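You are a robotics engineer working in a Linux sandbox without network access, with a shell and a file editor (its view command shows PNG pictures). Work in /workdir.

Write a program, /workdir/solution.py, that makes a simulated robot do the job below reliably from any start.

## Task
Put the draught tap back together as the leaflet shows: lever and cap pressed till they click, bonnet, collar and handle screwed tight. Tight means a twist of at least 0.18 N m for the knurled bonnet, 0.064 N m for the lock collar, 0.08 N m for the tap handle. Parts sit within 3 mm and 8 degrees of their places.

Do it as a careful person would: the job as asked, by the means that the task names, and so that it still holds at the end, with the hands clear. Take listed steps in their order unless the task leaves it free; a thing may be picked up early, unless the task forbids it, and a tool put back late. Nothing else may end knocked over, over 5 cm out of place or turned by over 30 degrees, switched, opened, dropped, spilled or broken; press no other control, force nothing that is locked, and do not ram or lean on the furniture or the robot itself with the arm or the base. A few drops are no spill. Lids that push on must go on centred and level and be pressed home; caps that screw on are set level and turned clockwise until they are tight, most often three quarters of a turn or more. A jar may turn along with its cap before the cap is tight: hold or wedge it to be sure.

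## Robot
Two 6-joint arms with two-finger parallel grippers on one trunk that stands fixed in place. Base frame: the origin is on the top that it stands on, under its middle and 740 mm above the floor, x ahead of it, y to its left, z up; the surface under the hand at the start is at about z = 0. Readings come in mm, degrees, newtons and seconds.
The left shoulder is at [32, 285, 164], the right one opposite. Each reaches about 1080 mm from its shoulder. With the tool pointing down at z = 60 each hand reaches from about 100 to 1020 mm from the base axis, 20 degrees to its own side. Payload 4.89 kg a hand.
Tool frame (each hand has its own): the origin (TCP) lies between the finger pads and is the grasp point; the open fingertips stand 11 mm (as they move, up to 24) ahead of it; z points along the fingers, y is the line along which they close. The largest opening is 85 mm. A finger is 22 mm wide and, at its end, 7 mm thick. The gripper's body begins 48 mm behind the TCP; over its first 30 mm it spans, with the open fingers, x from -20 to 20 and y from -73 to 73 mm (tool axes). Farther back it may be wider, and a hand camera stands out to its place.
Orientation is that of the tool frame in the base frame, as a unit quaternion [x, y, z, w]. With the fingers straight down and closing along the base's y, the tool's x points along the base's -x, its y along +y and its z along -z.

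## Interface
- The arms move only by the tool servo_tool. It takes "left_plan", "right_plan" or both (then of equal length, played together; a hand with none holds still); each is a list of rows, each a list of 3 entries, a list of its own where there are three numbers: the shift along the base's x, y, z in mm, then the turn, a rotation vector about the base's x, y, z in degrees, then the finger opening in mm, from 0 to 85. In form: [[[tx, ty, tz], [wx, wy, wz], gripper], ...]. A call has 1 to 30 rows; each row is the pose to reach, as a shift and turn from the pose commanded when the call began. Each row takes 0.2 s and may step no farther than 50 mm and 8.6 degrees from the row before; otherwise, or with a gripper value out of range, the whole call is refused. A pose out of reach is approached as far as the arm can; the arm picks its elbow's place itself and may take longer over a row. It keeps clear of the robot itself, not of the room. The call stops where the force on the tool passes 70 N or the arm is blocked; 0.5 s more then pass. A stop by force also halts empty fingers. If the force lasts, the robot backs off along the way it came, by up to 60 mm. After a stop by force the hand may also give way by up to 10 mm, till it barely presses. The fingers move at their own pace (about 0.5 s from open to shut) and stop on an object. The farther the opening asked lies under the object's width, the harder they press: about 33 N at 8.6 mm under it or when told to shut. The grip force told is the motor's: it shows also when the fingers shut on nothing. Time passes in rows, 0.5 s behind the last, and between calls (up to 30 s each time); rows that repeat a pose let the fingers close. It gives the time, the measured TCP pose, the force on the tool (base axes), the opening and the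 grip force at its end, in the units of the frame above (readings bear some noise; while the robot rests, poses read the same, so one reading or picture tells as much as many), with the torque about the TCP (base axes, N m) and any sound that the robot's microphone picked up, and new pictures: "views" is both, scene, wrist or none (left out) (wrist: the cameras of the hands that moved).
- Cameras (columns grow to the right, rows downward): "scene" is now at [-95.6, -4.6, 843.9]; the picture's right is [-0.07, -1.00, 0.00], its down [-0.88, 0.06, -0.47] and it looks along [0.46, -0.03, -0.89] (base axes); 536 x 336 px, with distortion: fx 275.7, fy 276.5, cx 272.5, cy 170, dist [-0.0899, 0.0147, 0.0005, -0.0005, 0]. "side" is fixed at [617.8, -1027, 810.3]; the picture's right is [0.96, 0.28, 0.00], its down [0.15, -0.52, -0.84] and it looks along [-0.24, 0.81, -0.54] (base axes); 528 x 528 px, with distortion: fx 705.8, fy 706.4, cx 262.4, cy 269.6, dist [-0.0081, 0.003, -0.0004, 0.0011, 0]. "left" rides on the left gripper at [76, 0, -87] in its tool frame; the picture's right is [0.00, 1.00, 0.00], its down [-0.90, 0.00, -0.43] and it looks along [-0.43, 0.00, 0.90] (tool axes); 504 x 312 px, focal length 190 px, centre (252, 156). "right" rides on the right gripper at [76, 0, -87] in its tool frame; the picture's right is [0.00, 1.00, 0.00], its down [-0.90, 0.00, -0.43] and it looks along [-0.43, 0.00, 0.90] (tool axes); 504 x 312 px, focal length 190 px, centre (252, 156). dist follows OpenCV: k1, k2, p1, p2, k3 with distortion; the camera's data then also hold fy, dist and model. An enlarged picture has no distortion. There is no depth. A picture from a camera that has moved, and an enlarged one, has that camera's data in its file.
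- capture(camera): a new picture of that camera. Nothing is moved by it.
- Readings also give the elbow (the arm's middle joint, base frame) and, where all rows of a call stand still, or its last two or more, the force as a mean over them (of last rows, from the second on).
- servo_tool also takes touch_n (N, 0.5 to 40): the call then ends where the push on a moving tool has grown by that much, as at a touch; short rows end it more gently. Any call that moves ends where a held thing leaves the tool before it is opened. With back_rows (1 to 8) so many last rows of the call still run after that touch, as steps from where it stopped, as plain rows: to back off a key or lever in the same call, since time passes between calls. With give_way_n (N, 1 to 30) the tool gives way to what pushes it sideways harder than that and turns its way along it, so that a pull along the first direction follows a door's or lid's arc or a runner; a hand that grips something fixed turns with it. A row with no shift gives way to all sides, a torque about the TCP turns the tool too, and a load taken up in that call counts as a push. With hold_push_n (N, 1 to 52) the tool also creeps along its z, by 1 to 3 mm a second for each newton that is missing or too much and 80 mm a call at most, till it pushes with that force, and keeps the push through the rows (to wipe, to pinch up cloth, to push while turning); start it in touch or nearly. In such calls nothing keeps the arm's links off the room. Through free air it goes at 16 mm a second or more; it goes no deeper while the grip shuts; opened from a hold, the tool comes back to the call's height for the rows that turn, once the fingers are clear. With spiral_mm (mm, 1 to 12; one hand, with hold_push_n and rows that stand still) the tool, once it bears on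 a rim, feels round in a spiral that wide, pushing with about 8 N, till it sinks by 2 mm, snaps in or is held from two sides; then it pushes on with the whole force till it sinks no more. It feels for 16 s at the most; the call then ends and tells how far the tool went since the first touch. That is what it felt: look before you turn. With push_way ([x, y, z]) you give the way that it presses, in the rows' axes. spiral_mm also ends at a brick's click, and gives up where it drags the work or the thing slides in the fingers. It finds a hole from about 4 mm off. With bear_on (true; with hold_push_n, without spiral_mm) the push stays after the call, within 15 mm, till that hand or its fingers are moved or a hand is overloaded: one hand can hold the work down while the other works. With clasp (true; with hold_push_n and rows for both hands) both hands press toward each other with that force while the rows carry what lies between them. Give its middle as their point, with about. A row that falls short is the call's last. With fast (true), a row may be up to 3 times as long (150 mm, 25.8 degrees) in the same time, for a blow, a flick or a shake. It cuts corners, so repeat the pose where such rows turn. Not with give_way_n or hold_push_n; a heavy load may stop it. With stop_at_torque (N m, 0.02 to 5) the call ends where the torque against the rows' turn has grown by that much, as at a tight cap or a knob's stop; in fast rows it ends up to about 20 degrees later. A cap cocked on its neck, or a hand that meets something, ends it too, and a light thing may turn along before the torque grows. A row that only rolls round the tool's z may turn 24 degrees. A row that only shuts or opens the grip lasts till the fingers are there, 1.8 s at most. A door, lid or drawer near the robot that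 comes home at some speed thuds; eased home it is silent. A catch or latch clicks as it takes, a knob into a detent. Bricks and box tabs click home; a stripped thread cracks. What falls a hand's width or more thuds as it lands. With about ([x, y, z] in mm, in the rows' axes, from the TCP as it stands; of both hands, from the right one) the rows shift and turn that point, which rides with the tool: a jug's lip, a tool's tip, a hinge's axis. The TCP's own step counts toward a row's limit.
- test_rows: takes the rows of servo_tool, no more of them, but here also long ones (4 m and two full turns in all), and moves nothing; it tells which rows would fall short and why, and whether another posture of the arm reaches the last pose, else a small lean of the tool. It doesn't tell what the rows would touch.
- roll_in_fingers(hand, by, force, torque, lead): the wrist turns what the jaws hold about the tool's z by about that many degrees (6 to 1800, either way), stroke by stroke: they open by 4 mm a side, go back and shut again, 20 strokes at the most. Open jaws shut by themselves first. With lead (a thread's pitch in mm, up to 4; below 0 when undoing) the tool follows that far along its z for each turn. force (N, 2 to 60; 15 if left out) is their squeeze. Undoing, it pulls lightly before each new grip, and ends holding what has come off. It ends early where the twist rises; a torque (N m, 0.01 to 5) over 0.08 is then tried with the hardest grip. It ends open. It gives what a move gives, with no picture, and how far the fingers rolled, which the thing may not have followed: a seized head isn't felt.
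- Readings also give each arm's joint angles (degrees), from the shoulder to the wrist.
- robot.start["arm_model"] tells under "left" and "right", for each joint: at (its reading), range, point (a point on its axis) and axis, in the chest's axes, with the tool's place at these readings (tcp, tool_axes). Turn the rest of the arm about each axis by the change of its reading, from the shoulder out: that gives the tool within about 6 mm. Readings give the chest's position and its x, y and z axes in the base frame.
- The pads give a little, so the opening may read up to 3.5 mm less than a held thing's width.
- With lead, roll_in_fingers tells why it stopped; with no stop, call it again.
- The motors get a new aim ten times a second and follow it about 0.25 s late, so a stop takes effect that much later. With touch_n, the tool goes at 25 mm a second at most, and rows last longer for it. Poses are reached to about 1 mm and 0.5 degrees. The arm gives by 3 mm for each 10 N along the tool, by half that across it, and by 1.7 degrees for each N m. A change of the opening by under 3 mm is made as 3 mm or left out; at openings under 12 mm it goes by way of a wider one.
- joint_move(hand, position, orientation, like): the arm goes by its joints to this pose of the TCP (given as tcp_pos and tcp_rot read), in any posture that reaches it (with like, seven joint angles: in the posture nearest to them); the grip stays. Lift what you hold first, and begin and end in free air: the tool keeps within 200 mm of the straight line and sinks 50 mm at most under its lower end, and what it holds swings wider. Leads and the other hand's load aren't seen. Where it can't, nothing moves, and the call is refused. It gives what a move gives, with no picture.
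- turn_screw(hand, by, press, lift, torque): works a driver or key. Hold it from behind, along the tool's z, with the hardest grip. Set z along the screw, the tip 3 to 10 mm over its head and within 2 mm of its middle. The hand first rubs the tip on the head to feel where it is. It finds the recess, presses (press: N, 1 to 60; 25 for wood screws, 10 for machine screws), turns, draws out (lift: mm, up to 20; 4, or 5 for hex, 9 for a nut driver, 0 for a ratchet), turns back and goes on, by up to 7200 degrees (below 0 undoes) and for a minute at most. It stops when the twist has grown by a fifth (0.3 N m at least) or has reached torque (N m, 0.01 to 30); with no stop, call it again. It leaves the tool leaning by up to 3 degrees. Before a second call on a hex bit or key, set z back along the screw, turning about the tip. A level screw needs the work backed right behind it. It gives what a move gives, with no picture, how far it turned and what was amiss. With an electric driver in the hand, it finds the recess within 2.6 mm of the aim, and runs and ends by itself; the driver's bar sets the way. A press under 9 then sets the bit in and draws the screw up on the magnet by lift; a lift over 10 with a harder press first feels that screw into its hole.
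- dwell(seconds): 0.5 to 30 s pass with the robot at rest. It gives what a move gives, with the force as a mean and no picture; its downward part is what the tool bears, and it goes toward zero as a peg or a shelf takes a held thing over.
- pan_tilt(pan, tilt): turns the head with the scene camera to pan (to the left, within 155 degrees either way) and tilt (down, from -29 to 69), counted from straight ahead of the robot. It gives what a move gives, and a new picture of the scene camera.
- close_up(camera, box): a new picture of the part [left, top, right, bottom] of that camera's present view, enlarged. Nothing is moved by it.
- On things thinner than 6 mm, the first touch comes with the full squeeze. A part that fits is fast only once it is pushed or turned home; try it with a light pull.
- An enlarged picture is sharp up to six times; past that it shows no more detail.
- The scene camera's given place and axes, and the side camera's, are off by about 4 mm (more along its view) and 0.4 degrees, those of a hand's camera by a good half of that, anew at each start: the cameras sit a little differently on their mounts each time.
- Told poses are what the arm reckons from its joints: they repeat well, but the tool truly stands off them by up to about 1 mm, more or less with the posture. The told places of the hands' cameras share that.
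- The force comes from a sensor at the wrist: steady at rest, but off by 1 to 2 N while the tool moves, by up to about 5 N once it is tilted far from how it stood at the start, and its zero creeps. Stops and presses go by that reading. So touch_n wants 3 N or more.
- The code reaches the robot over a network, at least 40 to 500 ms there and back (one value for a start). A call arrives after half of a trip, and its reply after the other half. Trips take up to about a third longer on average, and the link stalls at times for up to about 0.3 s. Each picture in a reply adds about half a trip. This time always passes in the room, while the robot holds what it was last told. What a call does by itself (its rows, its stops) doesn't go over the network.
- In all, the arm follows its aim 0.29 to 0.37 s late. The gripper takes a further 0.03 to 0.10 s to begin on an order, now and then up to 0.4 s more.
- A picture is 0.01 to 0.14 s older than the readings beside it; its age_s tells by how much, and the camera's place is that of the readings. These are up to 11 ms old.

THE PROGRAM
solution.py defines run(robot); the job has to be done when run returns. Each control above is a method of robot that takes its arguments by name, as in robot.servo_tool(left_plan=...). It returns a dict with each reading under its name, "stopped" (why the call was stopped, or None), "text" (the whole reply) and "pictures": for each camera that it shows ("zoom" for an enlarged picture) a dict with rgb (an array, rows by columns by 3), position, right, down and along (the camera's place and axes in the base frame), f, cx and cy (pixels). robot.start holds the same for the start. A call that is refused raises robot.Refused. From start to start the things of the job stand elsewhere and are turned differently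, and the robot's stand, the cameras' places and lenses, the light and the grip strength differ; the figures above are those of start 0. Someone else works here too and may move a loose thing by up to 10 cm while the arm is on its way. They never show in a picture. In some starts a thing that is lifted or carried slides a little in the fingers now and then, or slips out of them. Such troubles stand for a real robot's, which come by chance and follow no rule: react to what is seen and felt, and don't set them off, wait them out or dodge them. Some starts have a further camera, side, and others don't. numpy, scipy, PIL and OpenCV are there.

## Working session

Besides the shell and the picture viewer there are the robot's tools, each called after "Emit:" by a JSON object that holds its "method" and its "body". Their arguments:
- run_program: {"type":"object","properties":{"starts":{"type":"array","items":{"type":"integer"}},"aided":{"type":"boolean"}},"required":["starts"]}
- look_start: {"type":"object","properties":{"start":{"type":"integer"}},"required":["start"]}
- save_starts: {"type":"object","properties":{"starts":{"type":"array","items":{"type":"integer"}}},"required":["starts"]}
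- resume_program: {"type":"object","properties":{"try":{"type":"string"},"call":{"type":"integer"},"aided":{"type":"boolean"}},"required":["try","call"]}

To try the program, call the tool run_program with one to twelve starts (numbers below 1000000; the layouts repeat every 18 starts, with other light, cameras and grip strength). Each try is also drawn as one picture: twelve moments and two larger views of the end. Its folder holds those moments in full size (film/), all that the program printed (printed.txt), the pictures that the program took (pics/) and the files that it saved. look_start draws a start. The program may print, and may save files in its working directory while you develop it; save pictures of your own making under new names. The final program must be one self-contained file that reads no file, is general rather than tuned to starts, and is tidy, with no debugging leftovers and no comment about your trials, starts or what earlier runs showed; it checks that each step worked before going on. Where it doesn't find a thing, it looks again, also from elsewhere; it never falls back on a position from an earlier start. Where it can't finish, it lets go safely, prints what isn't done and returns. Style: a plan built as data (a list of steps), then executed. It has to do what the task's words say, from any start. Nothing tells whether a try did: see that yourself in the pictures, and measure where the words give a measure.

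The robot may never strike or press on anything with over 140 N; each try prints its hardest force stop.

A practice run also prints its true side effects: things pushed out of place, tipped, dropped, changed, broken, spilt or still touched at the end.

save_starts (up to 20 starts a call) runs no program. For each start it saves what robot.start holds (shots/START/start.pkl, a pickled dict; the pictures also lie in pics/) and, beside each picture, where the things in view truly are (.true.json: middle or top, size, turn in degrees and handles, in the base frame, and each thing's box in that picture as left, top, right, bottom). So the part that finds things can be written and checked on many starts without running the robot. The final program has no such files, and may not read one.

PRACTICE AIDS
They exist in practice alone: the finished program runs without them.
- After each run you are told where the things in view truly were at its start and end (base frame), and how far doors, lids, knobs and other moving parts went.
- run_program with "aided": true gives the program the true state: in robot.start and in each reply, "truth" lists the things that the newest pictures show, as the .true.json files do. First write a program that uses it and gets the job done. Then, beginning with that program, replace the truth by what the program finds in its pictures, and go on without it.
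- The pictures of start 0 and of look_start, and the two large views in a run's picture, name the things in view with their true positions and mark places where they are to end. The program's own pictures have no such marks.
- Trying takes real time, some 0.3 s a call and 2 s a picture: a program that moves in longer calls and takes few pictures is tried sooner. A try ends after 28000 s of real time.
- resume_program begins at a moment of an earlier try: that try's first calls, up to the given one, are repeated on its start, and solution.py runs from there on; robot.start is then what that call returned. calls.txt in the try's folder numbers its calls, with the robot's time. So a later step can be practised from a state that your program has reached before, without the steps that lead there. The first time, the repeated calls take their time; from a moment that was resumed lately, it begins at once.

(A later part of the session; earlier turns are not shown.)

```bash
cd /workdir && cat src/c_map.py src/d_things.py
```

```text
def tints(pixels, ground):
    """Which pixels have which tint, given the colour of the table."""
    r, g, b = np.moveaxis(pixels + np.float32(4), -1, 0)
    light, grey = (r + g + b) / (np.sum(ground) + 12), np.maximum(r, b) < 1.4 * np.minimum(r, b)
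    return {'blue': (b > 1.7 * r) & (b > 1.25 * g), 'yellow': (r > 1.7 * b) & (g > 1.4 * b) & (r > g), 'red': r > 1.8 * g,
            'white': grey & (light > 1.1), 'black': grey & (light < .65)}


@dataclass
class Blob:
    """Something small that stands out from the table."""
    spot: np.ndarray
    yaw: float
    length: float
    width: float
    cut: bool
    tints: dict

    def at(self, point):
        return np.hypot(*(point - self.spot)[:2]) < 10 + min(self.length, 50) / 2

    def solid(self):
        if self.spot[2] > 40:
            return Solid(self.spot * [1, 1, 0] + 53 * UP, (0, 0, 53), 14)
        return Solid(self.spot, ((self.length - self.width) / 2, 0, 9), self.width / 2, turn(z=self.yaw))

    def likeness(self, part):
        t = self.tints
        chrome = 1 - t['blue'] - t['yellow'] - t['red'] - 5 * max(0, t['white'] - .55, t['black'] - .6)
        off = (np.array([self.length, self.width]) - part.looks) / (.3 * np.array(part.looks) + 3)
        off = np.maximum(off, 0) if self.cut else off
        return t.get(part.tint, chrome) / (1 + off @ off) * (.5 if self.cut and self.length < .7 * part.looks[0] else 1)


class Map:
    """Views from one eye, laid flat on the table with one cell for each mm."""
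    CORNER, SIZE = np.array([-100., -600.]), (850, 1200)

    def __init__(self, views):
        self.view = views[0]
        cells = np.dstack([*np.indices(self.SIZE) + self.CORNER[:, None, None], np.zeros(self.SIZE)])
        self.rgb, self.seen = np.zeros((*self.SIZE, 3), np.uint8), np.zeros(self.SIZE, bool)
        for view in views:
            seen = view.sees(cells)
            self.rgb[seen] = view.sample(cells)[seen]
            self.seen |= seen
        r, g, b = np.log(cv2.GaussianBlur(self.rgb.astype(np.float32), (0, 0), 1.2) + 12).transpose(2, 0, 1)
        green, warm = g - (r + b) / 2, r - b
        table = self.seen & (green > .07)
        off = np.hypot((green - np.median(green[table])) / .12, (warm - np.median(warm[table])) / .4)
        self.foreign = np.clip(2.5 * off - 1, 0, 1) * self.seen

    def cells(self, points):
        return self.view.onto(points, 0 * UP)[..., :2] - self.CORNER

    def bare(self, point):
        """Whether the bare table shows all round a point."""
        row, col = np.maximum(self.cells(point).astype(int), 12)
        box = np.s_[row - 12:row + 12, col - 12:col + 12]
        return self.seen[box].sum() == 24 * 24 and self.foreign[box].mean() < .05

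    def cover(self, solids, shape=SIZE, offset=0, scale=1):
        """The cells that solids hide from the eye."""
        mask = np.zeros(shape, np.uint8)
        for solid in solids:
            corners = solid.corners()
            corners[:, 2] = np.minimum(corners[:, 2], self.view.eye[2] - 60)
            hull = cv2.convexHull(((self.cells(corners) + offset)[:, ::-1] * 4 / scale).astype(np.int32))
            cv2.fillConvexPoly(mask, hull, 1, shift=2)
        return mask

    def find(self, model, yaws, reach, taken):
        """Where a model's outline best parts the table from what stands on it; gives its place and yaw."""
        origin, near = np.r_[self.CORNER + np.array(self.SIZE) / 2, 0], np.inf
        for scale in (4, 2):
            foreign = cv2.resize(self.foreign, None, fx=1 / scale, fy=1 / scale, interpolation=cv2.INTER_AREA)
            spots = np.dstack(np.indices(foreign.shape)) * scale + self.CORNER + (scale - 1) / 2
            allowed = np.linalg.norm(spots - origin[:2], axis=2) < near
            allowed &= self.cover(taken, foreign.shape, scale=scale) == 0
            n, band, tries = np.array(reach) // scale, np.ones((7, 7), np.uint8), []
            for yaw in yaws:
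                solids = [solid.placed(origin, yaw) for solid in model]
                mask = self.cover(solids, tuple(2 * n + 1), n * scale - self.cells(origin), scale)
                inner, outer = mask - cv2.erode(mask, band), cv2.dilate(mask, band) - mask
                kernel = (inner / inner.sum() - outer / outer.sum()).astype(np.float32)
                score = cv2.filter2D(foreign, -1, kernel) * allowed
                tries.append((score.max(), yaw, *spots[np.unravel_index(score.argmax(), score.shape)]))
            score, yaw, *place = max(tries)
            origin, near, yaws = np.array([*place, 0.]), 25, yaw + np.arange(-5, 5.5)
        return (origin, yaw) if score > .5 else None

    def blobs(self, printed, plain):
        """The small things in view: none on the printed solids, and only coloured ones on the plain solids."""
        grow = np.ones((11, 11), np.uint8)
        blind = cv2.dilate(self.cover(printed) | ~self.seen, grow) > 0
        covered = blind | (cv2.dilate(self.cover(plain), grow) > 0)
        colours = tints(self.rgb, 0)
        coloured = (colours['blue'] | colours['yellow'] | colours['red']) & ~blind
        mask = ((self.foreign > .5) & ~covered | coloured).astype(np.uint8)
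        _, labels, stats, middles = cv2.connectedComponentsWithStats(cv2.morphologyEx(mask, cv2.MORPH_CLOSE, grow[:3, :3]))
        found = []
        for i, (col, row, w, h, area) in enumerate(stats):
            box = np.s_[max(0, row - 9):row + h + 9, max(0, col - 9):col + w + 9]
            own, table = labels[box] == i, (self.foreign[box] < .5) & self.seen[box]
            if i == 0 or not 50 < area < 5000 or not table.any():
                continue
            _, sides, angle = cv2.minAreaRect(np.argwhere(own).astype(np.float32))
            shares = {k: m.mean() for k, m in tints(self.rgb[box][own], np.median(self.rgb[box][table], axis=0)).items()}
            spot = self.view.onto(np.r_[middles[i][::-1] + self.CORNER, 0], UP * (64 if shares['red'] > .5 else 9))
            cut = cv2.dilate(covered[box].astype(np.uint8), grow[:3, :3])[own].any()
            if max(sides) < (200 if shares['red'] > .5 else 80):
                found.append(Blob(spot, angle + 90 * (sides[1] > sides[0]), max(sides), min(sides), cut, shares))
        return found


# ---------------------------------------------------------------- the things

@dataclass
class Part:
    name: str
    shape: Shape
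    tint: str           # '' for chrome
    looks: tuple        # length and width from afar
    width: float        # between the fingers
    bite: float         # how far from its base the fingertips take it
    rest: float         # its base over the neck's rim when it has been set on
    home: float         # the same when it is home
    tight: float = 0.   # the twist that counts as tight
    lies: float = 90.   # the slant of its axis when it lies on its side
    stands: bool = True

    @property
    def middle(self):
        return self.shape.height / 2

    def lowest(self, axis):
        """The height of its lowest point over its base."""
        r, h = self.shape.p.T
        return (h * axis[2] - r * np.hypot(*axis[:2])).min()

    def resting(self, spot, lean, yaw=0.):
        """Its pose when it rests on a spot with its axis at this slant."""
        axis = turn(z=yaw) @ turn(y=lean) @ UP
        return Pose(spot - self.middle * axis * [1, 1, 0] - self.lowest(axis) * UP, axis)

    def balls(self, pose):
        """Balls (x, y, z, radius) that stand for it."""
        heights = np.linspace(4, self.shape.height - 4, int(self.shape.height / 12) + 1)
        return np.array([[*pose.at(h), self.shape.radius] for h in heights])


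BALL = [(7.5 * np.cos(a), 11.6 + 7.5 * np.sin(a)) for a in np.radians(np.linspace(-54, 41, 7))]
NECK = Shape([(0, -22), (12, -22), (12, -.8), (11.4, 0), (10.05, 0), (9.2, -1.5), (9.2, -20), (0, -20)], faint=[1, 2])
SEAT = Part('ball seat', Shape([(4.9, 0), (8.65, 0), (8.65, 9), (7.5, 9), (4.9, 6.2)]),
            'white', (21, 19), width=17, bite=4, rest=-4, home=-20)
LEVER = Part('ball lever', Shape([(0, 0), (3.3, 0), (4.4, 1.2), *BALL, (4.4, 16.6), (4.4, 30.2), (4.1, 37.6), (3.1, 39),
                                  (3.1, 46.5), (2.3, 48), (0, 48)]),
             '', (48, 11), width=8.6, bite=36.3, rest=-7, home=-20, lies=97, stands=False)
CUP = Part('bearing cup', Shape([(4.8, 0), (8.6, 0), (8.6, 8.2), (7.8, 9), (5.7, 9), (4.8, 8.1)]),
           'blue', (22, 20), width=17, bite=4.5, rest=-3, home=-3)
BONNET = Part('bonnet', Shape([(12.2, 0), (15, 0), (15, 12), (14, 15), (8.5, 17.7), (5.7, 18), (5.7, 14.5), (12.2, 14.5)]),
              '', (29, 28), width=30, bite=2, rest=-2.5, home=-9.4, tight=.18)
COLLAR = Part('lock collar', Shape([(4.7, 0), (9.2, 0), (10, .8), (10, 8.2), (9.2, 9), (5.5, 9), (4.7, 8.2)]),
              'yellow', (24, 22), width=20, bite=2, rest=16.8, home=10.9, tight=.064)
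HANDLE = Part('handle', Shape([(0, 0), (8.5, 0), (8.5, 10), (8.3, 18), (11, 55), (12, 80), (11.6, 87), (5, 87), (5, 94.5),
                               (3.8, 96), (0, 96)]),
              'red', (80, 30), width=23, bite=55, rest=27.2, home=19.5, tight=.08, lies=87.5)
CAP = Part('cap', Shape([(0, 0), (12, 0), (12, 15), (7, 19), (0, 19)]),
           'black', (23, 21), width=24, bite=4, rest=115, home=108.2)

RIM, PITCH = 118.5, 1.5
TAP = [Solid((23.5, 0, 4), (52.5, 54, 4)), Solid((49.5, 0, 55), (4, 29, 55)), Solid((10, 0, 87), (35, 15, 15)),
       Solid((-34, 0, 75), (4, 0, 22), 7), Solid((0, 0, RIM - 10), (0, 0, 10), 12)]
BOARD = [Solid((0, 0, 5), (70, 35, 5)), Solid((-35, 0, 18), (0, 0, 9), 12), Solid((35, 0, 18), (0, 0, 9), 12)]
LEAFLET = [Solid((96, 0, 133), (166, 212, 5), axes=turn(y=-54))]
MAST = [Solid((0, 0, 50), (0, 0, 50), 50), Solid((-5, 0, 120), (65, 26, 18)), Solid((-25, 0, 270), (0, 0, 150), 20, turn(y=-8))]
FIXTURES = {'leaflet': (LEAFLET, range(-44, 45, 4), (90, 240)), 'tap': (TAP, range(0, 360, 10), (130, 130)),
            'board': (BOARD, range(0, 180, 6), (130, 130))}


class Room:
    """What is known to stand on the table."""

    def __init__(self):
        self.places, self.blobs, self.stack = {}, [], []

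    def fixture(self, *names):
        return [solid.placed(*self.places[name]) for name in names if name in self.places for solid in FIXTURES[name][0]]

    def solids(self, but=None):
        """Everything that could be in the way, except the small thing at one spot."""
        blobs = [blob.solid() for blob in self.blobs if but is None or not blob.at(but)]
        return MAST + self.fixture(*FIXTURES) + self.stack + blobs

    def floor(self, spot):
        """The spot of the table, the board or the tap's plate that is under a point."""
        spot = spot * [1, 1, 0]
        plates = [self.fixture(name)[0] for name in ('tap', 'board') if name in self.places]
        return spot + UP * max([2 * plate.half[2] for plate in plates if plate.distance(spot + UP) < 0], default=0)

    def in_sight(self, eye, point, solids):
        line = point + np.outer(np.arange(14, np.linalg.norm(eye - point), 6), unit(eye - point))
        return min(solid.distance(line).min() for solid in solids) > 9

    def take_in(self, chart):
        """Adds the fixtures that a map shows for the first time, and renews the small things that it covers."""
        for name, (model, yaws, reach) in FIXTURES.items():
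            place = name not in self.places and chart.find(model, yaws, reach, MAST + self.fixture(*FIXTURES))
            if place:
                self.places[name] = place
        printed, plain = MAST + self.fixture('leaflet') + self.stack, self.fixture('tap', 'board')
        fresh = chart.blobs(printed, plain)
        self.blobs = fresh + [old for old in self.blobs
                              if not chart.bare(old.spot) and not any(new.at(old.spot) for new in fresh)]

    def note(self, part, pose):
        """Puts a part that was seen closely in the place of what was known there."""
        middle, lying = pose.at(part.middle), abs(pose.axis[2]) < .7
        size = (part.shape.height if lying else 2 * part.shape.radius), 2 * part.shape.radius
        shares = {tint: float(tint == part.tint) for tint in ('blue', 'yellow', 'red', 'white', 'black')}
        self.blobs = [blob for blob in self.blobs if not blob.at(middle)]
        self.blobs.append(Blob(middle, bearing(pose.axis), max(size), min(size), False, shares))

    def shift(self, by):
        self.places = {name: (origin + by, yaw) for name, (origin, yaw) in self.places.items()}
        for blob in self.blobs:
            blob.spot = blob.spot + by
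```

```bash
cd /workdir && cat src/e_hand.py src/f_sight.py
```

```text
# ---------------------------------------------------------------- the hands

class Mishap(Exception):
    """A step did not come off."""


class Lost(Mishap):
    """A part cannot be found anywhere."""


def aim(yaw, pitch=0.):
    """The tool pointing down; a pitch over 0 leans it so that its camera rises."""
    return turn(z=yaw) @ turn(y=pitch) @ np.diag([-1., 1., -1.])


def fingertip(opening):
    """How far the fingertips stand ahead of the TCP."""
    return np.interp(opening, [17, 30, 40, 85], [24, 23.2, 22.3, 10.6])


def hand_balls(opening):
    """Balls (x, y, z, radius) that stand for the hand in its own frame; the farther back, the more they have to spare."""
    y, tip = opening / 2, fingertip(min(opening, 40))
    finger = [(x, y + 3.5, tip - z, 3.5) for x in (-7.5, 0, 7.5) for z in (3.5, 9, 16, 24, 32)]
    finger += [(x, y + 7, tip - z, 6.5) for x in (-3, 3) for z in (12, 20, 28)]
    finger += [(x, y + out, tip - z, r) for x in (-6, 6) for out, z, r in ((9, 48, 14), (21, 53, 14), (27, 72, 16))]
    finger += [(0, 52, -70, 23), (0, 22, -72, 25)]
    body = [(0, 0, -125, 46), (0, 0, -165, 48), (0, 0, -200, 55), (-42, 0, -99, 26), (80, 0, -98, 28)]
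    return np.array([(x, side * y, z, r) for x, y, z, r in finger for side in (1, -1)] + body, float)


class Hand:
    FLANGE, KNUCKLE, OFFSET, UPPER, FORE = 242, 100, 134, 425, 392

    def __init__(self, robot, name, room):
        self.robot, self.name, self.room, self.reply = robot, name, room, robot.start
        self.side = 1 if name == 'left' else -1
        self.shoulder = np.add(robot.start['arm_model'][name]['point'][0], robot.start['chest position'])
        self.pos, self.rot = self.start = self.measured()
        self.lens = robot.start['pictures'][name]
        self.camera = (self.lens['position'] - self.pos) @ self.rot
        self.opening, self.mount, self.neck = min(self.read('width'), 85), np.zeros(6), None
        self.part = self.held = None
        self.heard = ''

    def read(self, what):
        return np.array(self.reply[f'{self.name}_{what}'], float)

    def measured(self):
        return self.read('tcp_pos'), Rot.from_quat(self.read('tcp_rot')).as_matrix()

    def heading(self, pos, rot):
        """The bearing of the arm's plane."""
        r = pos - self.FLANGE * rot[..., 2] - self.shoulder
        aside = np.arcsin(self.OFFSET / np.maximum(np.hypot(r[..., 0], r[..., 1]), self.OFFSET))
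        return np.degrees(np.arctan2(r[..., 1], r[..., 0]) + self.side * aside)

    def yaw(self, pos, rot):
        """The tool's yaw, counted the way round that the wrist can turn."""
        heading = self.heading(pos, rot)
        return heading + (bearing(rot[:, 1]) - 90 - heading + 180) % 360 - 180

    def clearance(self, poses, opening, solids, load=None):
        """The free room round the arm, the hand and its load at each pose; far below 0 where it is out of reach."""
        pos, rot = (np.array(a) for a in zip(*poses))
        heading = np.radians(self.heading(pos, rot))
        out = np.c_[np.cos(heading), np.sin(heading), 0 * heading]
        left = np.cross(UP, out)
        link = np.cross(rot[..., 2], left)
        wrist = pos - self.FLANGE * rot[..., 2]
        knuckle = wrist - self.KNUCKLE * unit(link)
        cuff = knuckle + self.side * self.OFFSET * left
        span = np.linalg.norm(cuff - self.shoulder, axis=1)
        ahead = unit(cuff - self.shoulder)
        along = (span ** 2 + self.UPPER ** 2 - self.FORE ** 2) / (2 * span)
        elbow = self.shoulder + ahead * along[:, None]
        elbow += np.cross(ahead, left) * np.sqrt(np.maximum(self.UPPER ** 2 - along ** 2, 0))[:, None]
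        arm = np.stack([wrist, knuckle, (knuckle + cuff) / 2, cuff, .75 * cuff + .25 * elbow, (cuff + elbow) / 2], 1)
        own = hand_balls(opening)
        balls = np.concatenate([pos[:, None] + own[:, :3] @ rot.transpose(0, 2, 1), arm], 1)
        radii = np.r_[own[:, 3], [72] * 4, 60, 60]
        room = (balls[..., 2] - radii)[:, radii > 7].min(1) + 6
        if load is not None:
            balls = np.concatenate([balls, pos[:, None] + load[:, :3] @ rot.transpose(0, 2, 1)], 1)
            radii = np.r_[radii, load[:, 3]]
        for solid in solids:
            room = np.minimum(room, (solid.distance(balls) - radii).min(1))
        reached = (span > 140) & (span < self.UPPER + self.FORE - 12) & (((wrist - self.shoulder) * out).sum(1) > 60)
        reached &= (np.linalg.norm(link, axis=1) > .5) & ((rot[..., 0] * unit(link)).sum(1) < np.cos(np.radians(12)))
        return np.where(reached, room, -99)

    def rows(self, poses):
        rows, last = [], np.zeros(3)
        for pos, rot in poses:
            w = Rot.from_matrix(rot @ self.rot.T).as_rotvec(degrees=True)
            last = min((w, w - 360 * unit(w)), key=lambda v: np.linalg.norm(v - last))
            rows.append([(pos - self.pos).tolist(), last.tolist(), float(self.opening)])
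        return {f'{self.name}_plan': rows}

    def play(self, poses, **how):
        """Moves through poses, one to a row; tells whether the move was stopped."""
        self.reply = self.robot.servo_tool(**self.rows(poses), **how)
        self.pos, self.rot = poses[-1]
        self.heard += ''.join(line for line in self.reply['text'].splitlines() if line.startswith('heard'))
        stopped = bool(self.reply['stopped'])
        if stopped or 'hold_push_n' in how or np.linalg.norm(self.read('tcp_pos') - self.pos) > 3:
            self.pos, self.rot = self.measured()
        if self.part and self.read('width') < self.part.width / 2:
            self.part = self.held = None
            raise Mishap('it slipped out of the fingers')
        return stopped

    def steps(self, poses, stride):
        """The way through poses in rows that are short enough."""
        rows = []
        for (p0, r0), (p1, r1) in zip([(self.pos, self.rot), *poses], poses):
            w = Rot.from_matrix(r1 @ r0.T).as_rotvec(degrees=True)
            n = int(max(np.linalg.norm(p1 - p0) / stride, np.linalg.norm(w) / 8.2)) + 1
            rows += [(p0 + (p1 - p0) * t, turn(*w * t) @ r0) for t in np.arange(1, n + 1) / n]
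        return rows

    def go(self, poses, stride=45, **how):
        """Follows a way and lets the arm settle at its end; tells whether it was stopped."""
        rows = self.steps(poses, stride)
        rows += rows[-1:]
        chunks = np.array_split(np.arange(len(rows)), (len(rows) + 19) // 20)
        return any(self.play([rows[i] for i in chunk], **how) for chunk in chunks)

    def shift(self, by, stride=45, **how):
        return self.go([(self.pos + by, self.rot)], stride, **how)

    def fingers(self, opening):
        self.opening = opening
        self.play([(self.pos, self.rot)])

    def arc(self, pos, rot, height):
        """Poses from over the tool to over a goal, swinging round the arm's base at one height."""
        ends = [(self.pos, self.rot), (pos, rot)]
        polar = np.array([(np.hypot(*(p - self.shoulder)[:2]), bearing(p - self.shoulder), self.yaw(p, r)) for p, r in ends])
        first, last = (turn(z=-yaw) @ r for (_, r), yaw in zip(ends, polar[:, 2]))
        lean = Rot.from_matrix(last @ first.T).as_rotvec(degrees=True)
        n = int(max(np.hypot(*(pos - self.pos)[:2]) / 38, (abs(polar[1, 2] - polar[0, 2]) + np.linalg.norm(lean)) / 8)) + 1
        poses = []
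        for t in np.linspace(0, 1, n + 1):
            far, swing, yaw = polar[0] + t * (polar[1] - polar[0])
            poses.append((self.shoulder * [1, 1, 0] + turn(z=swing) @ [far, 0, height], turn(z=yaw) @ turn(*lean * t) @ first))
        return poses

    def route(self, pos, rot, then=()):
        """The lowest clear way to a pose, straight up, across and straight down; None if there is none."""
        load = self.part.balls(self.held) if self.part else None
        opening, solids, refusals = self.part.width if self.part else self.opening, self.room.solids(), 0
        for height in np.arange(max(self.pos[2], pos[2]), 460, 25):
            arc = self.arc(pos, rot, height)
            room = self.clearance(arc, opening, solids, load)
            if room.min() > max(3, min(14, room[0] - 2, room[-1] - 2)):
                check = [*arc[:-1:len(arc) // 12 + 1], arc[-1], (pos, rot), *then]
                if 'fall short' not in self.robot.test_rows(**self.rows(check))['text']:
                    return [*arc, (pos, rot)]
                refusals += 1
                if refusals == 2:
                    return None
        return None

    def follow(self, route):
        if self.go(route) or np.linalg.norm(self.read('tcp_pos') - route[-1][0]) > 3:
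            raise Mishap(f'the {self.name} arm was held up on its way')
        self.pos = self.pos + .3 * (self.read('tcp_pos') - self.pos)

    def park(self):
        pos, rot = self.shoulder * [1, 1, 0] + [390, -20 * self.side, 400], aim(0)
        if np.linalg.norm(self.pos - pos) > 20:
            self.follow(self.route(pos, rot) or [*self.arc(pos, rot, 420), (pos, rot)])

    def look(self, point, half):
        """An enlarged picture of what is within half of a point."""
        whole = View(self.lens, self.mount)
        point = self.start[0] + self.start[1] @ ((point - self.pos) @ self.rot)
        right, down = whole.axes[:, 0], unit(np.cross(point - whole.eye, whole.axes[:, 0]))
        uv = whole.project(point + half * np.array([right, -right, down, -down]))
        size = np.array(whole.rgb.shape[1::-1])
        span = size * np.clip((np.ptp(uv, axis=0) / size).max(), 1 / 6, 1)
        corner = np.clip((uv.min(0) + uv.max(0) - span) / 2, 0, size - span)
        box = [int(v) for v in np.round([*corner, *corner + span])]
        return View(self.robot.close_up(camera=self.name, box=box)['pictures']['zoom'], self.mount)


# ---------------------------------------------------------------- telling how a part lies

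def tinted(view, part, pose):
    """Whether the picture has the part's tint where the pose puts it."""
    side = np.array(across(pose.axis))
    rings = [pose.at(h * part.shape.height) + .8 * part.width / 2 * turn(z=a)[0, :2] @ side
             for h in (.6, .9) for a in range(0, 360, 10)]
    shares = {k: m.mean() for k, m in tints(view.sample(np.array([rings])), np.median(view.rgb, axis=(0, 1))).items()}
    return shares[part.tint] > .25 if part.tint else max(shares['blue'], shares['yellow'], shares['red']) < .3


def nearby(part, pose, yaws, leans):
    """The pose of a lying part, turned and tipped a little about its middle."""
    if abs(pose.axis[2]) > .7:
        return [Pose(pose.base, pose.axis)]
    axes = [turn(z=bearing(pose.axis) + yaw) @ turn(y=slant(pose.axis) + lean) @ UP for yaw, lean in product(yaws, leans)]
    return [Pose(pose.at(part.middle) - part.middle * axis, axis) for axis in axes]


def pick_out(view, part, spot, reach):
    """The likeliest pose of a part that rests within reach of a spot, or None."""
    on_end = [part.resting(spot, lean) for lean in (0, 180)]
    lying = [part.resting(spot, part.lies, yaw) for yaw in range(0, 360, 9)]
    fits = []
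    for poses in (on_end, lying) if part.stands else (lying,):
        for rough in match(view, part.shape, poses, reach, .7)[:3]:
            close = match(view, part.shape, nearby(part, rough, (-4, -2, 0, 2, 4), (0,)), 3, .25)[0]
            fits.append(refine([view], part.shape, close, (2, 2, 4, 1, 1, 3)))
        fits = [fit for fit in fits if fit.score > FAIR and tinted(view, part, fit)]
        if any(fit.score > GOOD for fit in fits):
            break
    return max(fits, key=lambda fit: fit.score + .06 * fit.axis[2], default=None)


def pin_down(first, second, part, pose):
    """The pose seen in one view, made exact by a second one; None if that doesn't show it there."""
    seen = match(second, part.shape, nearby(part, pose, (0,), range(-24, 25, 4)), 9, .25)[0]
    middle = meeting([first.eye, second.eye], [pose.at(part.middle), seen.at(part.middle)])
    tilt = 3 if abs(pose.axis[2]) < .7 else .3
    fit = refine([first, second], part.shape, Pose(middle - part.middle * seen.axis, seen.axis), (2, 2, 2, tilt, tilt, 3))
    return fit if refine([second], part.shape, fit, [.1] * 6).score > FAIR else None


def in_fingers(view, part, pose, rot):
    """The pose of a held part, which may have slid or turned between the pads."""
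    middle = pose.at(part.middle)
    axes = [turn(*rot[:, 1] * a) @ pose.axis for a in range(-40, 41, 4)]
    seen = match(view, part.shape, [Pose(middle - part.middle * axis, axis) for axis in axes], 12, .2)[0]
    guesses = [pose] + [Pose(view.onto(seen.at(part.middle), middle, normal) - part.middle * seen.axis, seen.axis)
                        for normal in (rot[:, 0], rot[:, 2])]
    fits = [refine([view], part.shape, guess, (1, .3, 1, .3, 2, .3), rot) for guess in guesses]
    return max(fits, key=lambda fit: fit.score + .04 * (fit is fits[0]))
```

```bash
cd /workdir && cat src/g_job.py
```

```text
# ---------------------------------------------------------------- the job

@dataclass
class Option:
    """A pose that a hand might go to."""
    cost: float
    hand: Hand
    pos: np.ndarray
    rot: np.ndarray


def lean_in_hand(axis):
    """The pitch of the tool at which a part with this axis in the tool's frame is upright."""
    return np.degrees(np.arctan2(axis[0], -axis[2]))


def handlings(part, axis):
    """How often a part that is held with this axis must be put down before it can be fitted."""
    lean = abs(lean_in_hand(axis))
    return int(lean > 50) if not part.stands else int(np.searchsorted([8, 55, 140], lean))


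def grips(part, pose, hands):
    """The ways to take a part, the pads a little above what it rests on."""
    foot, options = pose.base[2] + part.lowest(pose.axis), []
    if abs(pose.axis[2]) > .7:
        ways = product(range(0, 360, 15), (0, 15, -15, 30, -30) if pose.axis[2] > 0 else (0, 45, -45), (0,))
    else:
        ways = product(bearing(pose.axis) + np.array([0, 180]), (0, 15, -15, 30, -30, 45, -45, 52, -52), (0, 4))
    for yaw, pitch, spare in ways:
        rot = aim(yaw, pitch)
        corner = np.array([-11 * np.sign(pitch), 0, fingertip(part.width)])
        if abs(pose.axis[2]) > .7:
            high = part.bite if pitch == 0 or part.bite > 9 else 1.2
            point = pose.at(part.middle) * [1, 1, 0] + UP * (foot + high) + 5 * np.sign(pitch) * turn(z=yaw)[:, 0]
        else:
            along = max(part.bite, 13.6) if abs(pitch) >= 45 else max(part.middle, part.bite - 6)
            point = pose.at(along + spare)
            point[2] = max(foot + 1.2, point[2] - part.width / 2)
        cost = 1000 * handlings(part, pose.axis @ rot) + abs(pitch) + 5 * spare
        if part.stands or pitch > -45:
            options += [Option(cost, hand, point - rot @ corner, rot) for hand in hands]
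    return options


class Job:
    def __init__(self, robot):
        self.robot, self.room = robot, Room()
        self.hands = {name: Hand(robot, name, self.room) for name in ('left', 'right')}
        self.hand, self.top, self.last_seen = self.hands['right'], 0., {}

    # ---- getting about

    def rank(self, options, opening, but=None):
        """The options that a hand can come straight down to, cheapest first."""
        solids, ranked = self.room.solids(but), []
        for hand in self.hands.values():
            own = [option for option in options if option.hand is hand]
            if not own:
                continue
            load = hand.part.balls(hand.held) if hand.part else None
            column = [(option.pos + UP * up, option.rot) for option in own for up in (0, 12, 30, 55, 90, 130)]
            for option, room in zip(own, hand.clearance(column, opening, solids, load).reshape(len(own), -1).min(1)):
                swing = abs(hand.yaw(option.pos, option.rot) - hand.yaw(hand.pos, hand.rot))
                effort = swing / 20 + 10 * (hand is not self.hand) + np.linalg.norm(option.pos - hand.shoulder) / 10
                if room > .3:
                    ranked.append((option.cost + effort + 8 * max(0, 12 - room), option))
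        return [option for _, option in sorted(ranked, key=lambda pair: pair[0])]

    def go_to(self, options, opening, over=0., but=None, suits=lambda option: True):
        """Brings a hand to, or over, the best option that it has a way to; None if there is none."""
        refused = []
        for option in self.rank(options, opening, but):
            hand = option.hand
            if refused.count(hand) >= 12 or not suits(option):
                continue
            if hand is not self.hand:
                self.hand.park()
                self.hand = hand
            if not hand.part:
                hand.opening = opening
            route = hand.route(option.pos + UP * over, option.rot, [(option.pos, option.rot)])
            if route:
                hand.follow(route)
                return option
            refused.append(hand)
        return None

    def look_down(self, point, half, hands=None):
        """A hand camera's picture, from nearly straight above, of what is within half of a point."""
        solids, options = self.room.solids(point), []
        for hand, yaw, rise in product(hands or self.hands.values(), range(0, 360, 20), (0, 45, 90, 150)):
            height, rot = np.clip(3.2 * half, 170, 380) + rise, aim(yaw)
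            eye = point + UP * height + rot[:, 0] * max(.08 * height, half - .22 * height)
            hidden = not self.room.in_sight(eye, point, solids)
            options.append(Option(rise / 3 + 100 * hidden, hand, eye - rot @ hand.camera, rot))
        option = self.go_to(options, 30)
        return option and option.hand.look(point, half)

    # ---- getting to know the table

    def survey(self, pan=0):
        """Maps the table with the head's camera."""
        self.clear_off()
        whole = View(self.robot.pan_tilt(pan=pan, tilt=69)['pictures']['scene'])
        uv = whole.project([(x, y, 0) for x in (-90, 720) for y in (-540, 540)]).clip(0, whole.rgb.shape[1::-1])
        low, span = uv.min(0), np.ptp(uv, axis=0)
        boxes = [np.r_[low + span * corner, low + span * np.add(corner, .53)] for corner in product((0, .47), repeat=2)]
        tiles = [self.robot.close_up(camera='scene', box=[int(v) for v in box])['pictures']['zoom'] for box in boxes]
        self.room.take_in(Map([View(tile) for tile in tiles]))

    def scan(self, spot):
        """Maps a piece of the table with a hand's camera."""
        view = self.look_down(spot * [1, 1, 0], 150)
        if view:
            self.room.take_in(Map([view]))

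    def find_tap(self):
        for pan in (0, 25, -25):
            self.survey(pan)
            if len(self.room.places) == len(FIXTURES):
                break
        if 'tap' not in self.room.places:
            raise Mishap('the tap is nowhere to be seen')

    def measure_neck(self, name):
        """Finds the tap's neck as one hand reckons it, and how that hand's camera sits on its mount."""
        hand, neck = self.hands[name], self.room.places['tap'][0] + UP * RIM

        def sight(view, reach):
            poses = [Pose(neck + unit(view.eye - neck) * d, UP) for d in range(-8, 9, 4)]
            return refine([view], NECK, match(view, NECK, poses, reach, .2)[0], (3, 3, 3, .1, .1, .1))

        def solve(views, fits, leeway):
            def miss(x):
                errors = [(View(view.pic, x[:6]).project(neck + x[6:]) - view.project(fit.base)) / view.f * 150
                          for view, fit in zip(views, fits) if fit.score > FAIR]
                return np.r_[np.ravel(errors) / .1, x / [3, 3, 5, .4, .4, .4, 20, 20, leeway]]
            x = least_squares(miss, np.zeros(9), loss='soft_l1').x
            return x[:6], neck + x[6:]

        views = [self.look_down(neck, 42, [hand])]
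        fits = [sight(views[0], 28)] if views[0] else []
        if not fits or fits[0].score < FAIR:
            raise Mishap(f"the {name} hand's camera does not show the tap's neck")
        neck = views[0].onto(fits[0].base, neck)
        for yaw, height in ((-140, 130), (-140, 40), (-45, 40), (45, 40), (140, 40)):
            hand.opening, pos = 40, neck + UP * height
            hand.follow(self.way(pos, aim(hand.heading(pos, aim(0)) + yaw)))
            views.append(hand.look(neck, 24))
            fits.append(sight(views[-1], 9))
        hand.mount, neck = solve(views, fits, 1)

        hand.opening = 0
        hand.go([(neck + UP * (fingertip(0) + 7) + 7 * hand.rot[:, 0], hand.rot)], 4)
        if hand.shift(-12 * UP, .8, touch_n=4):
            neck[2] = hand.pos[2] - fingertip(0)
        hand.shift(20 * UP)
        views = [View(view.pic, hand.mount) for view in views]
        fits = [refine([view], NECK, Pose(neck, UP), (1, 1, 1, .1, .1, .1)) for view in views]
        hand.mount, hand.neck = solve(views, fits, .1)
        if sum(fit.score > FAIR for fit in fits) < 4:
            raise Mishap(f"the {name} hand's pictures of the neck do not agree")
        self.room.shift((hand.neck - self.room.places['tap'][0]) * [1, 1, 0])

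    def way(self, pos, rot):
        route = self.hand.route(pos, rot)
        if not route:
            raise Mishap(f'the {self.hand.name} arm has no clear way')
        return route

    # ---- fetching a part

    def spots(self, part):
        """Spots where a part may be, and how far from them; looks about as it runs out of them."""
        tap, yaw = self.room.places['tap']
        areas = [tap + turn(z=yaw) @ [110, 0, 0], None, *(np.array([x, y, 0.]) for x, y in SEARCHED), None]
        plates = [self.room.fixture(name)[0].middle for name in ('board', 'tap') if name in self.room.places]
        tried = []
        if part.name in self.last_seen:
            areas.insert(0, self.last_seen[part.name])
            yield self.last_seen[part.name], 28
        while True:
            fresh = [blob for blob in self.room.blobs if all(np.linalg.norm(blob.spot - spot) > 12 for spot in tried)]
            blob = max(fresh, key=lambda b: b.likeness(part), default=None)
            if blob and blob.likeness(part) > .2:
                tried.append(blob.spot)
                areas.insert(0, blob.spot)
                yield blob.spot, 28
            elif plates and len(areas) <= len(SEARCHED) + len(plates) + 1:
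                yield plates.pop(0), 62
            elif not areas:
                return
            elif areas[0] is None:
                areas.pop(0)
                self.survey()
            else:
                self.scan(areas.pop(0))

    def find(self, part):
        for spot, reach in self.spots(part):
            floor = self.room.floor(spot)
            view = self.look_down(floor + UP * max(spot[2], 9), reach + max(part.middle, 15))
            pose = view and pick_out(view, part, floor, reach)
            if pose:
                self.last_seen[part.name] = pose.at(part.middle)
                self.room.note(part, pose)
                return view, pose
        raise Lost(f'the {part.name} is nowhere to be seen')

    def take(self, part, shunned):
        """Finds a part and lifts it; a grip that is tried is added to those shunned."""
        first, pose = self.find(part)
        middle, opening = pose.at(part.middle), part.width + 9
        options, solids = grips(part, pose, self.hands.values()), self.room.solids(middle)
        over = (part.shape.height - part.bite if pose.axis[2] > .7 else 2 * part.shape.radius) + 12
        for option in options:
            eye = option.pos + UP * over + option.rot @ option.hand.camera
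            option.cost += 60 * (not self.room.in_sight(eye, middle, solids))
            option.cost += 150 * sum(option.rot[:, 0] @ rot[:, 0] > .8 for rot in shunned)
        option = self.go_to(options, opening, over, middle)
        if not option:
            raise Mishap(f'no hand can get at the {part.name}')
        hand = option.hand
        shunned.append(option.rot)
        exact = pin_down(first, hand.look(middle, 8 + max(part.middle, 14)), part, pose)
        if not exact:
            raise Mishap(f'the {part.name} is no longer as it was seen')
        option = max(grips(part, exact, [hand]), key=lambda o: np.sum(o.rot * option.rot) - abs(o.cost - option.cost) / 1e4)
        hand.go([(option.pos + UP * (over - 4), option.rot)])
        if hand.go([(option.pos, option.rot)], 3, touch_n=5) and hand.pos[2] > option.pos[2] + 1.5:
            hand.shift(over * UP)
            raise Mishap(f'the fingers met something on their way down to the {part.name}')
        hand.fingers(0)
        if abs(hand.read('width') - part.width) > 2.5:
            hand.fingers(opening)
            hand.shift(over * UP)
            raise Mishap(f'the fingers did not close on the {part.name}')
        held = exact.into(*hand.measured())
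        hand.part, hand.held = part, Pose(held.base * [1, 0, 1], unit(held.axis * [1, 0, 1]))
        self.room.blobs = [blob for blob in self.room.blobs if not blob.at(middle)]
        hand.shift(25 * UP, 8)

    def check_hold(self):
        """Looks at how the held part now sits in the fingers."""
        hand, part = self.hand, self.hand.part
        pos, rot = hand.measured()
        pose = hand.held.out_of(pos, rot)
        fit = in_fingers(hand.look(pose.at(part.middle), 6 + max(part.middle, 14)), part, pose, rot)
        moved = max(np.linalg.norm(fit.at(h) - pose.at(h)) for h in (0, part.shape.height))
        if fit.score > FAIR and moved > 1:
            hand.held = fit.into(pos, rot)

    def put_down(self):
        """Puts the held part on a free spot of the table, such that it can be taken in a better way."""
        hand, part, held = self.hand, self.hand.part, self.hand.held
        lean, solids = lean_in_hand(held.axis), self.room.solids()
        pitches = [(lean + s + 180) % 360 - 180 for s in (0, part.lies, -part.lies, 180)[not part.stands:]]
        pitch = next((p for p in pitches if abs(p) < 56), 0)
        spots = np.array([(x, y, 0.) for x in range(140, 500, 40) for y in range(-320, 321, 40)])
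        room = np.min([solid.distance(spots + 8 * UP) for solid in solids], axis=0)
        options = []
        for (spot, free), yaw in product(sorted(zip(spots, room), key=lambda s: -min(s[1], 110))[:60], range(0, 360, 30)):
            rot = aim(yaw, pitch)
            pose = held.out_of(np.zeros(3), rot)
            pads = (rot @ [11, 0, fingertip(part.width)])[2], (rot @ [-11, 0, fingertip(part.width)])[2]
            pos = spot - pose.at(part.middle) * [1, 1, 0] - UP * min(pose.base[2] + part.lowest(pose.axis), *pads)
            options.append(Option(np.linalg.norm(pos - hand.pos) / 10 - min(free, 110), hand, pos, rot))

        def better(option):
            pose = held.out_of(option.pos, option.rot)
            ways = grips(part, pose, [hand])
            best = min(way.cost for way in ways)
            ways = [(way.pos, way.rot) for way in ways if way.cost < best + 15]
            return hand.clearance(ways, part.width + 9, solids).max() > 5

        option = self.go_to(options, part.width, 15, suits=better) or self.go_to(options, part.width, 15)
        if not option:
            raise Mishap(f'there is no room to put the {part.name} down')
        hand.go([(option.pos - 8 * UP, option.rot)], 1.5, touch_n=3.5)
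        pose = self.let_go(30)
        self.last_seen[part.name] = pose.at(part.middle)
        self.room.note(part, pose)

    def let_go(self, rise):
        hand = self.hand
        pose, width = hand.held.out_of(hand.pos, hand.rot), hand.part.width
        hand.part = hand.held = None
        hand.fingers(width + 9)
        hand.shift(rise * UP, 10)
        return pose

    # ---- fitting a part

    def height(self):
        """The held part's base over the neck's rim."""
        return self.hand.held.out_of(*self.hand.measured()).base[2] - self.hand.neck[2]

    def over_neck(self, part):
        """Holds the part upright over the neck, with the wrist wound back if it is to be screwed on."""
        hand = self.hand
        point, options = hand.neck + UP * (self.top + 8), []
        for wound in (160,) if part.tight else range(-150, 151, 15):
            rot = aim(hand.heading(point, aim(0)) + wound)
            rot = Rot.align_vectors([UP], [rot @ hand.held.axis])[0].as_matrix() @ rot
            options.append(Option(0, hand, point - rot @ hand.held.base, rot))
        solids = [solid for solid in self.room.solids() if solid.distance(hand.neck + UP * (self.top - 1)) > 0]

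        def roomy(option):
            low = option.pos + UP * (part.home - self.top - 8)
            return part.stands or hand.clearance([(low, option.rot)], part.width, solids)[0] > 3

        if not self.go_to(options, part.width, suits=roomy):
            raise Mishap(f'the {part.name} cannot be brought over the tap')

    def set_on(self, part):
        """Lowers the held part till it rests where it belongs, feeling for the way in if it is caught."""
        hand = self.hand
        self.over_neck(part)
        before = hand.held
        self.check_hold()
        if hand.held is not before:
            if handlings(part, hand.held.axis) > (abs(lean_in_hand(hand.held.axis)) < 20):
                raise Mishap(f'the {part.name} has turned in the fingers')
            self.over_neck(part)
        for feel in (False, True):
            if feel:
                hand.play([(hand.pos, hand.rot)] * 3, hold_push_n=7, spiral_mm=3, push_way=[0, 0, -1])
            elif not hand.shift((part.rest + 2.5 - self.height()) * UP, 2, touch_n=4):
                hand.shift(-5 * UP, .7, touch_n=3.5)
            if self.height() < part.rest + 1.5:
                return
        raise Mishap(f'the {part.name} did not go in')

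    def press(self, part):
        """Presses the held part down till it clicks."""
        self.hand.heard = ''
        for force in (17, 12):
            self.hand.shift((part.home - 8 - self.height()) * UP, .8, touch_n=force)
            if 'snap' in self.hand.heard or 'click' in self.hand.heard:
                return
        raise Mishap(f'the {part.name} did not click')

    def twist(self, angle, stride, **how):
        """Turns the hand clockwise round the neck, following the thread; tells how far it got and if it was stopped."""
        hand = self.hand
        pos, rot, yaw = hand.pos, hand.rot, hand.yaw(hand.pos, hand.rot)
        angles = np.linspace(0, angle, int(np.ceil(abs(angle) / stride)) + 1)[1:]
        poses = [(hand.neck + turn(z=-a) @ (pos - hand.neck) - UP * max(a, 0) * PITCH / 360, turn(z=-a) @ rot) for a in angles]
        stopped = any(hand.play(poses[i:i + 30], **how) for i in range(0, len(poses), 30))
        return yaw - hand.yaw(hand.pos, hand.rot), stopped

    def regrip(self, part, height):
        """Takes the part on the tap anew, with the hand upright and the wrist wound back."""
        hand = self.hand
        hand.part = None
        hand.fingers(part.width + 9)
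        pos = hand.neck + UP * (height + part.bite + fingertip(part.width))
        yaw = hand.yaw(hand.pos, hand.rot)
        if np.linalg.norm(hand.pos - pos) > .7 or hand.rot[2, 2] > -np.cos(np.radians(.5)):
            hand.go([(pos, aim(yaw))])
        self.twist(yaw - hand.heading(pos, aim(0)) - 160, 23)
        hand.fingers(0)
        hand.part, hand.held = part, Pose(hand.neck + UP * height, UP).into(hand.pos, hand.rot)

    def screw(self, part):
        """Starts the held part on its thread and turns it till it takes well over the twist that counts as tight."""
        hand, limit = self.hand, 1.25 * part.tight + .04
        free = hand.read('ft_force')[2]
        hand.shift(-UP)
        turned, _ = self.twist(320, 8)
        hand.shift(3 * UP, 1)
        if hand.read('ft_force')[2] > free - 2.5:
            raise Mishap(f"the {part.name}'s thread did not take")
        hand.shift(-2 * UP)
        for _ in range(12):
            self.regrip(part, max(part.home, part.rest - turned * PITCH / 360))
            angle, stopped = self.twist(320, 12, stop_at_torque=limit)
            turned += angle
            if stopped:
                break
        for _ in range(4):
            self.regrip(part, part.home)
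            angle, stopped = self.twist(90, 3, stop_at_torque=limit)
            if stopped and angle < 30:
                return
        raise Mishap(f'the {part.name} does not come tight')

    def on_tap(self, part):
        """The part's base over the neck's rim, as the camera shows it from over the tap; None if it isn't there."""
        hand = self.hand
        pose = Pose(hand.neck + UP * part.home, UP)
        if part is SEAT:
            view = self.look_down(hand.neck, 20, [hand])
        else:
            top = max(self.top, part.home + part.shape.height)
            pos = hand.neck + UP * (top + 40)
            hand.opening = part.width + 9
            hand.follow(self.way(pos, aim(hand.yaw(hand.pos, hand.rot))))
            view = hand.look(pose.at(part.middle), 8 + max(part.middle, 14))
        fits = [refine([view], part.shape, Pose(pose.at(dz), UP), (.5, .5, 1, 1, 1, 1)) for dz in np.arange(-2, 9, 1.5)]
        fit = max(fits, key=lambda f: f.score)
        return fit.base[2] - hand.neck[2] if fit.score > FAIR else None

    def fit(self, part, drive=None):
        """Fetches a part, sets it on and drives it home, starting afresh when something goes wrong."""
        shunned = []
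        for _ in range(10):
            try:
                if self.hand.part:
                    self.put_down()
                self.take(part, shunned)
                shunned.clear()
                if handlings(part, self.hand.held.axis):
                    continue
                self.set_on(part)
                if drive:
                    getattr(self, drive)(part)
                self.let_go(max(self.top, part.home + part.shape.height) - self.height() + 8)
                height = self.on_tap(part)
                self.top = max(self.top, part.home + part.shape.height)
                self.room.stack = [Solid(self.hand.neck + UP * self.top / 2, (0, 0, self.top / 2), 13)]
                return
            except Lost:
                raise
            except Mishap as mishap:
                print(f'{part.name}: {mishap}; trying again')
        raise Mishap(f'the {part.name} is not in its place')

    def clear_off(self):
        for hand in sorted(self.hands.values(), key=lambda h: h is not self.hand):
            hand.park()


SEARCHED = [(170, 290), (170, -290), (120, 0), (20, 150), (20, -150), (400, 280), (400, -280), (280, 0), (260, 460), (260, -460)]

PLAN = [
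    ('find the tap', 'find_tap', ()),
    ('measure the neck with the left hand', 'measure_neck', ('left',)),
    ('measure the neck with the right hand', 'measure_neck', ('right',)),
    ('drop in the ball seat', 'fit', (SEAT,)),
    ('press in the ball lever', 'fit', (LEVER, 'press')),
    ('put on the bearing cup', 'fit', (CUP,)),
    ('screw on the bonnet', 'fit', (BONNET, 'screw')),
    ('screw on the lock collar', 'fit', (COLLAR, 'screw')),
    ('screw on the handle', 'fit', (HANDLE, 'screw')),
    ('press on the cap', 'fit', (CAP, 'press')),
    ('move the hands clear', 'clear_off', ()),
]


def run(robot):
    job = Job(robot)
    for i, (words, action, arguments) in enumerate(PLAN):
        try:
            getattr(job, action)(*arguments)
        except (Mishap, robot.Refused) as trouble:
            print(f'Stopped: {trouble}. Not done: {"; ".join(step[0] for step in PLAN[i:])}.')
            return
        print(f'Done: {words}.')
```

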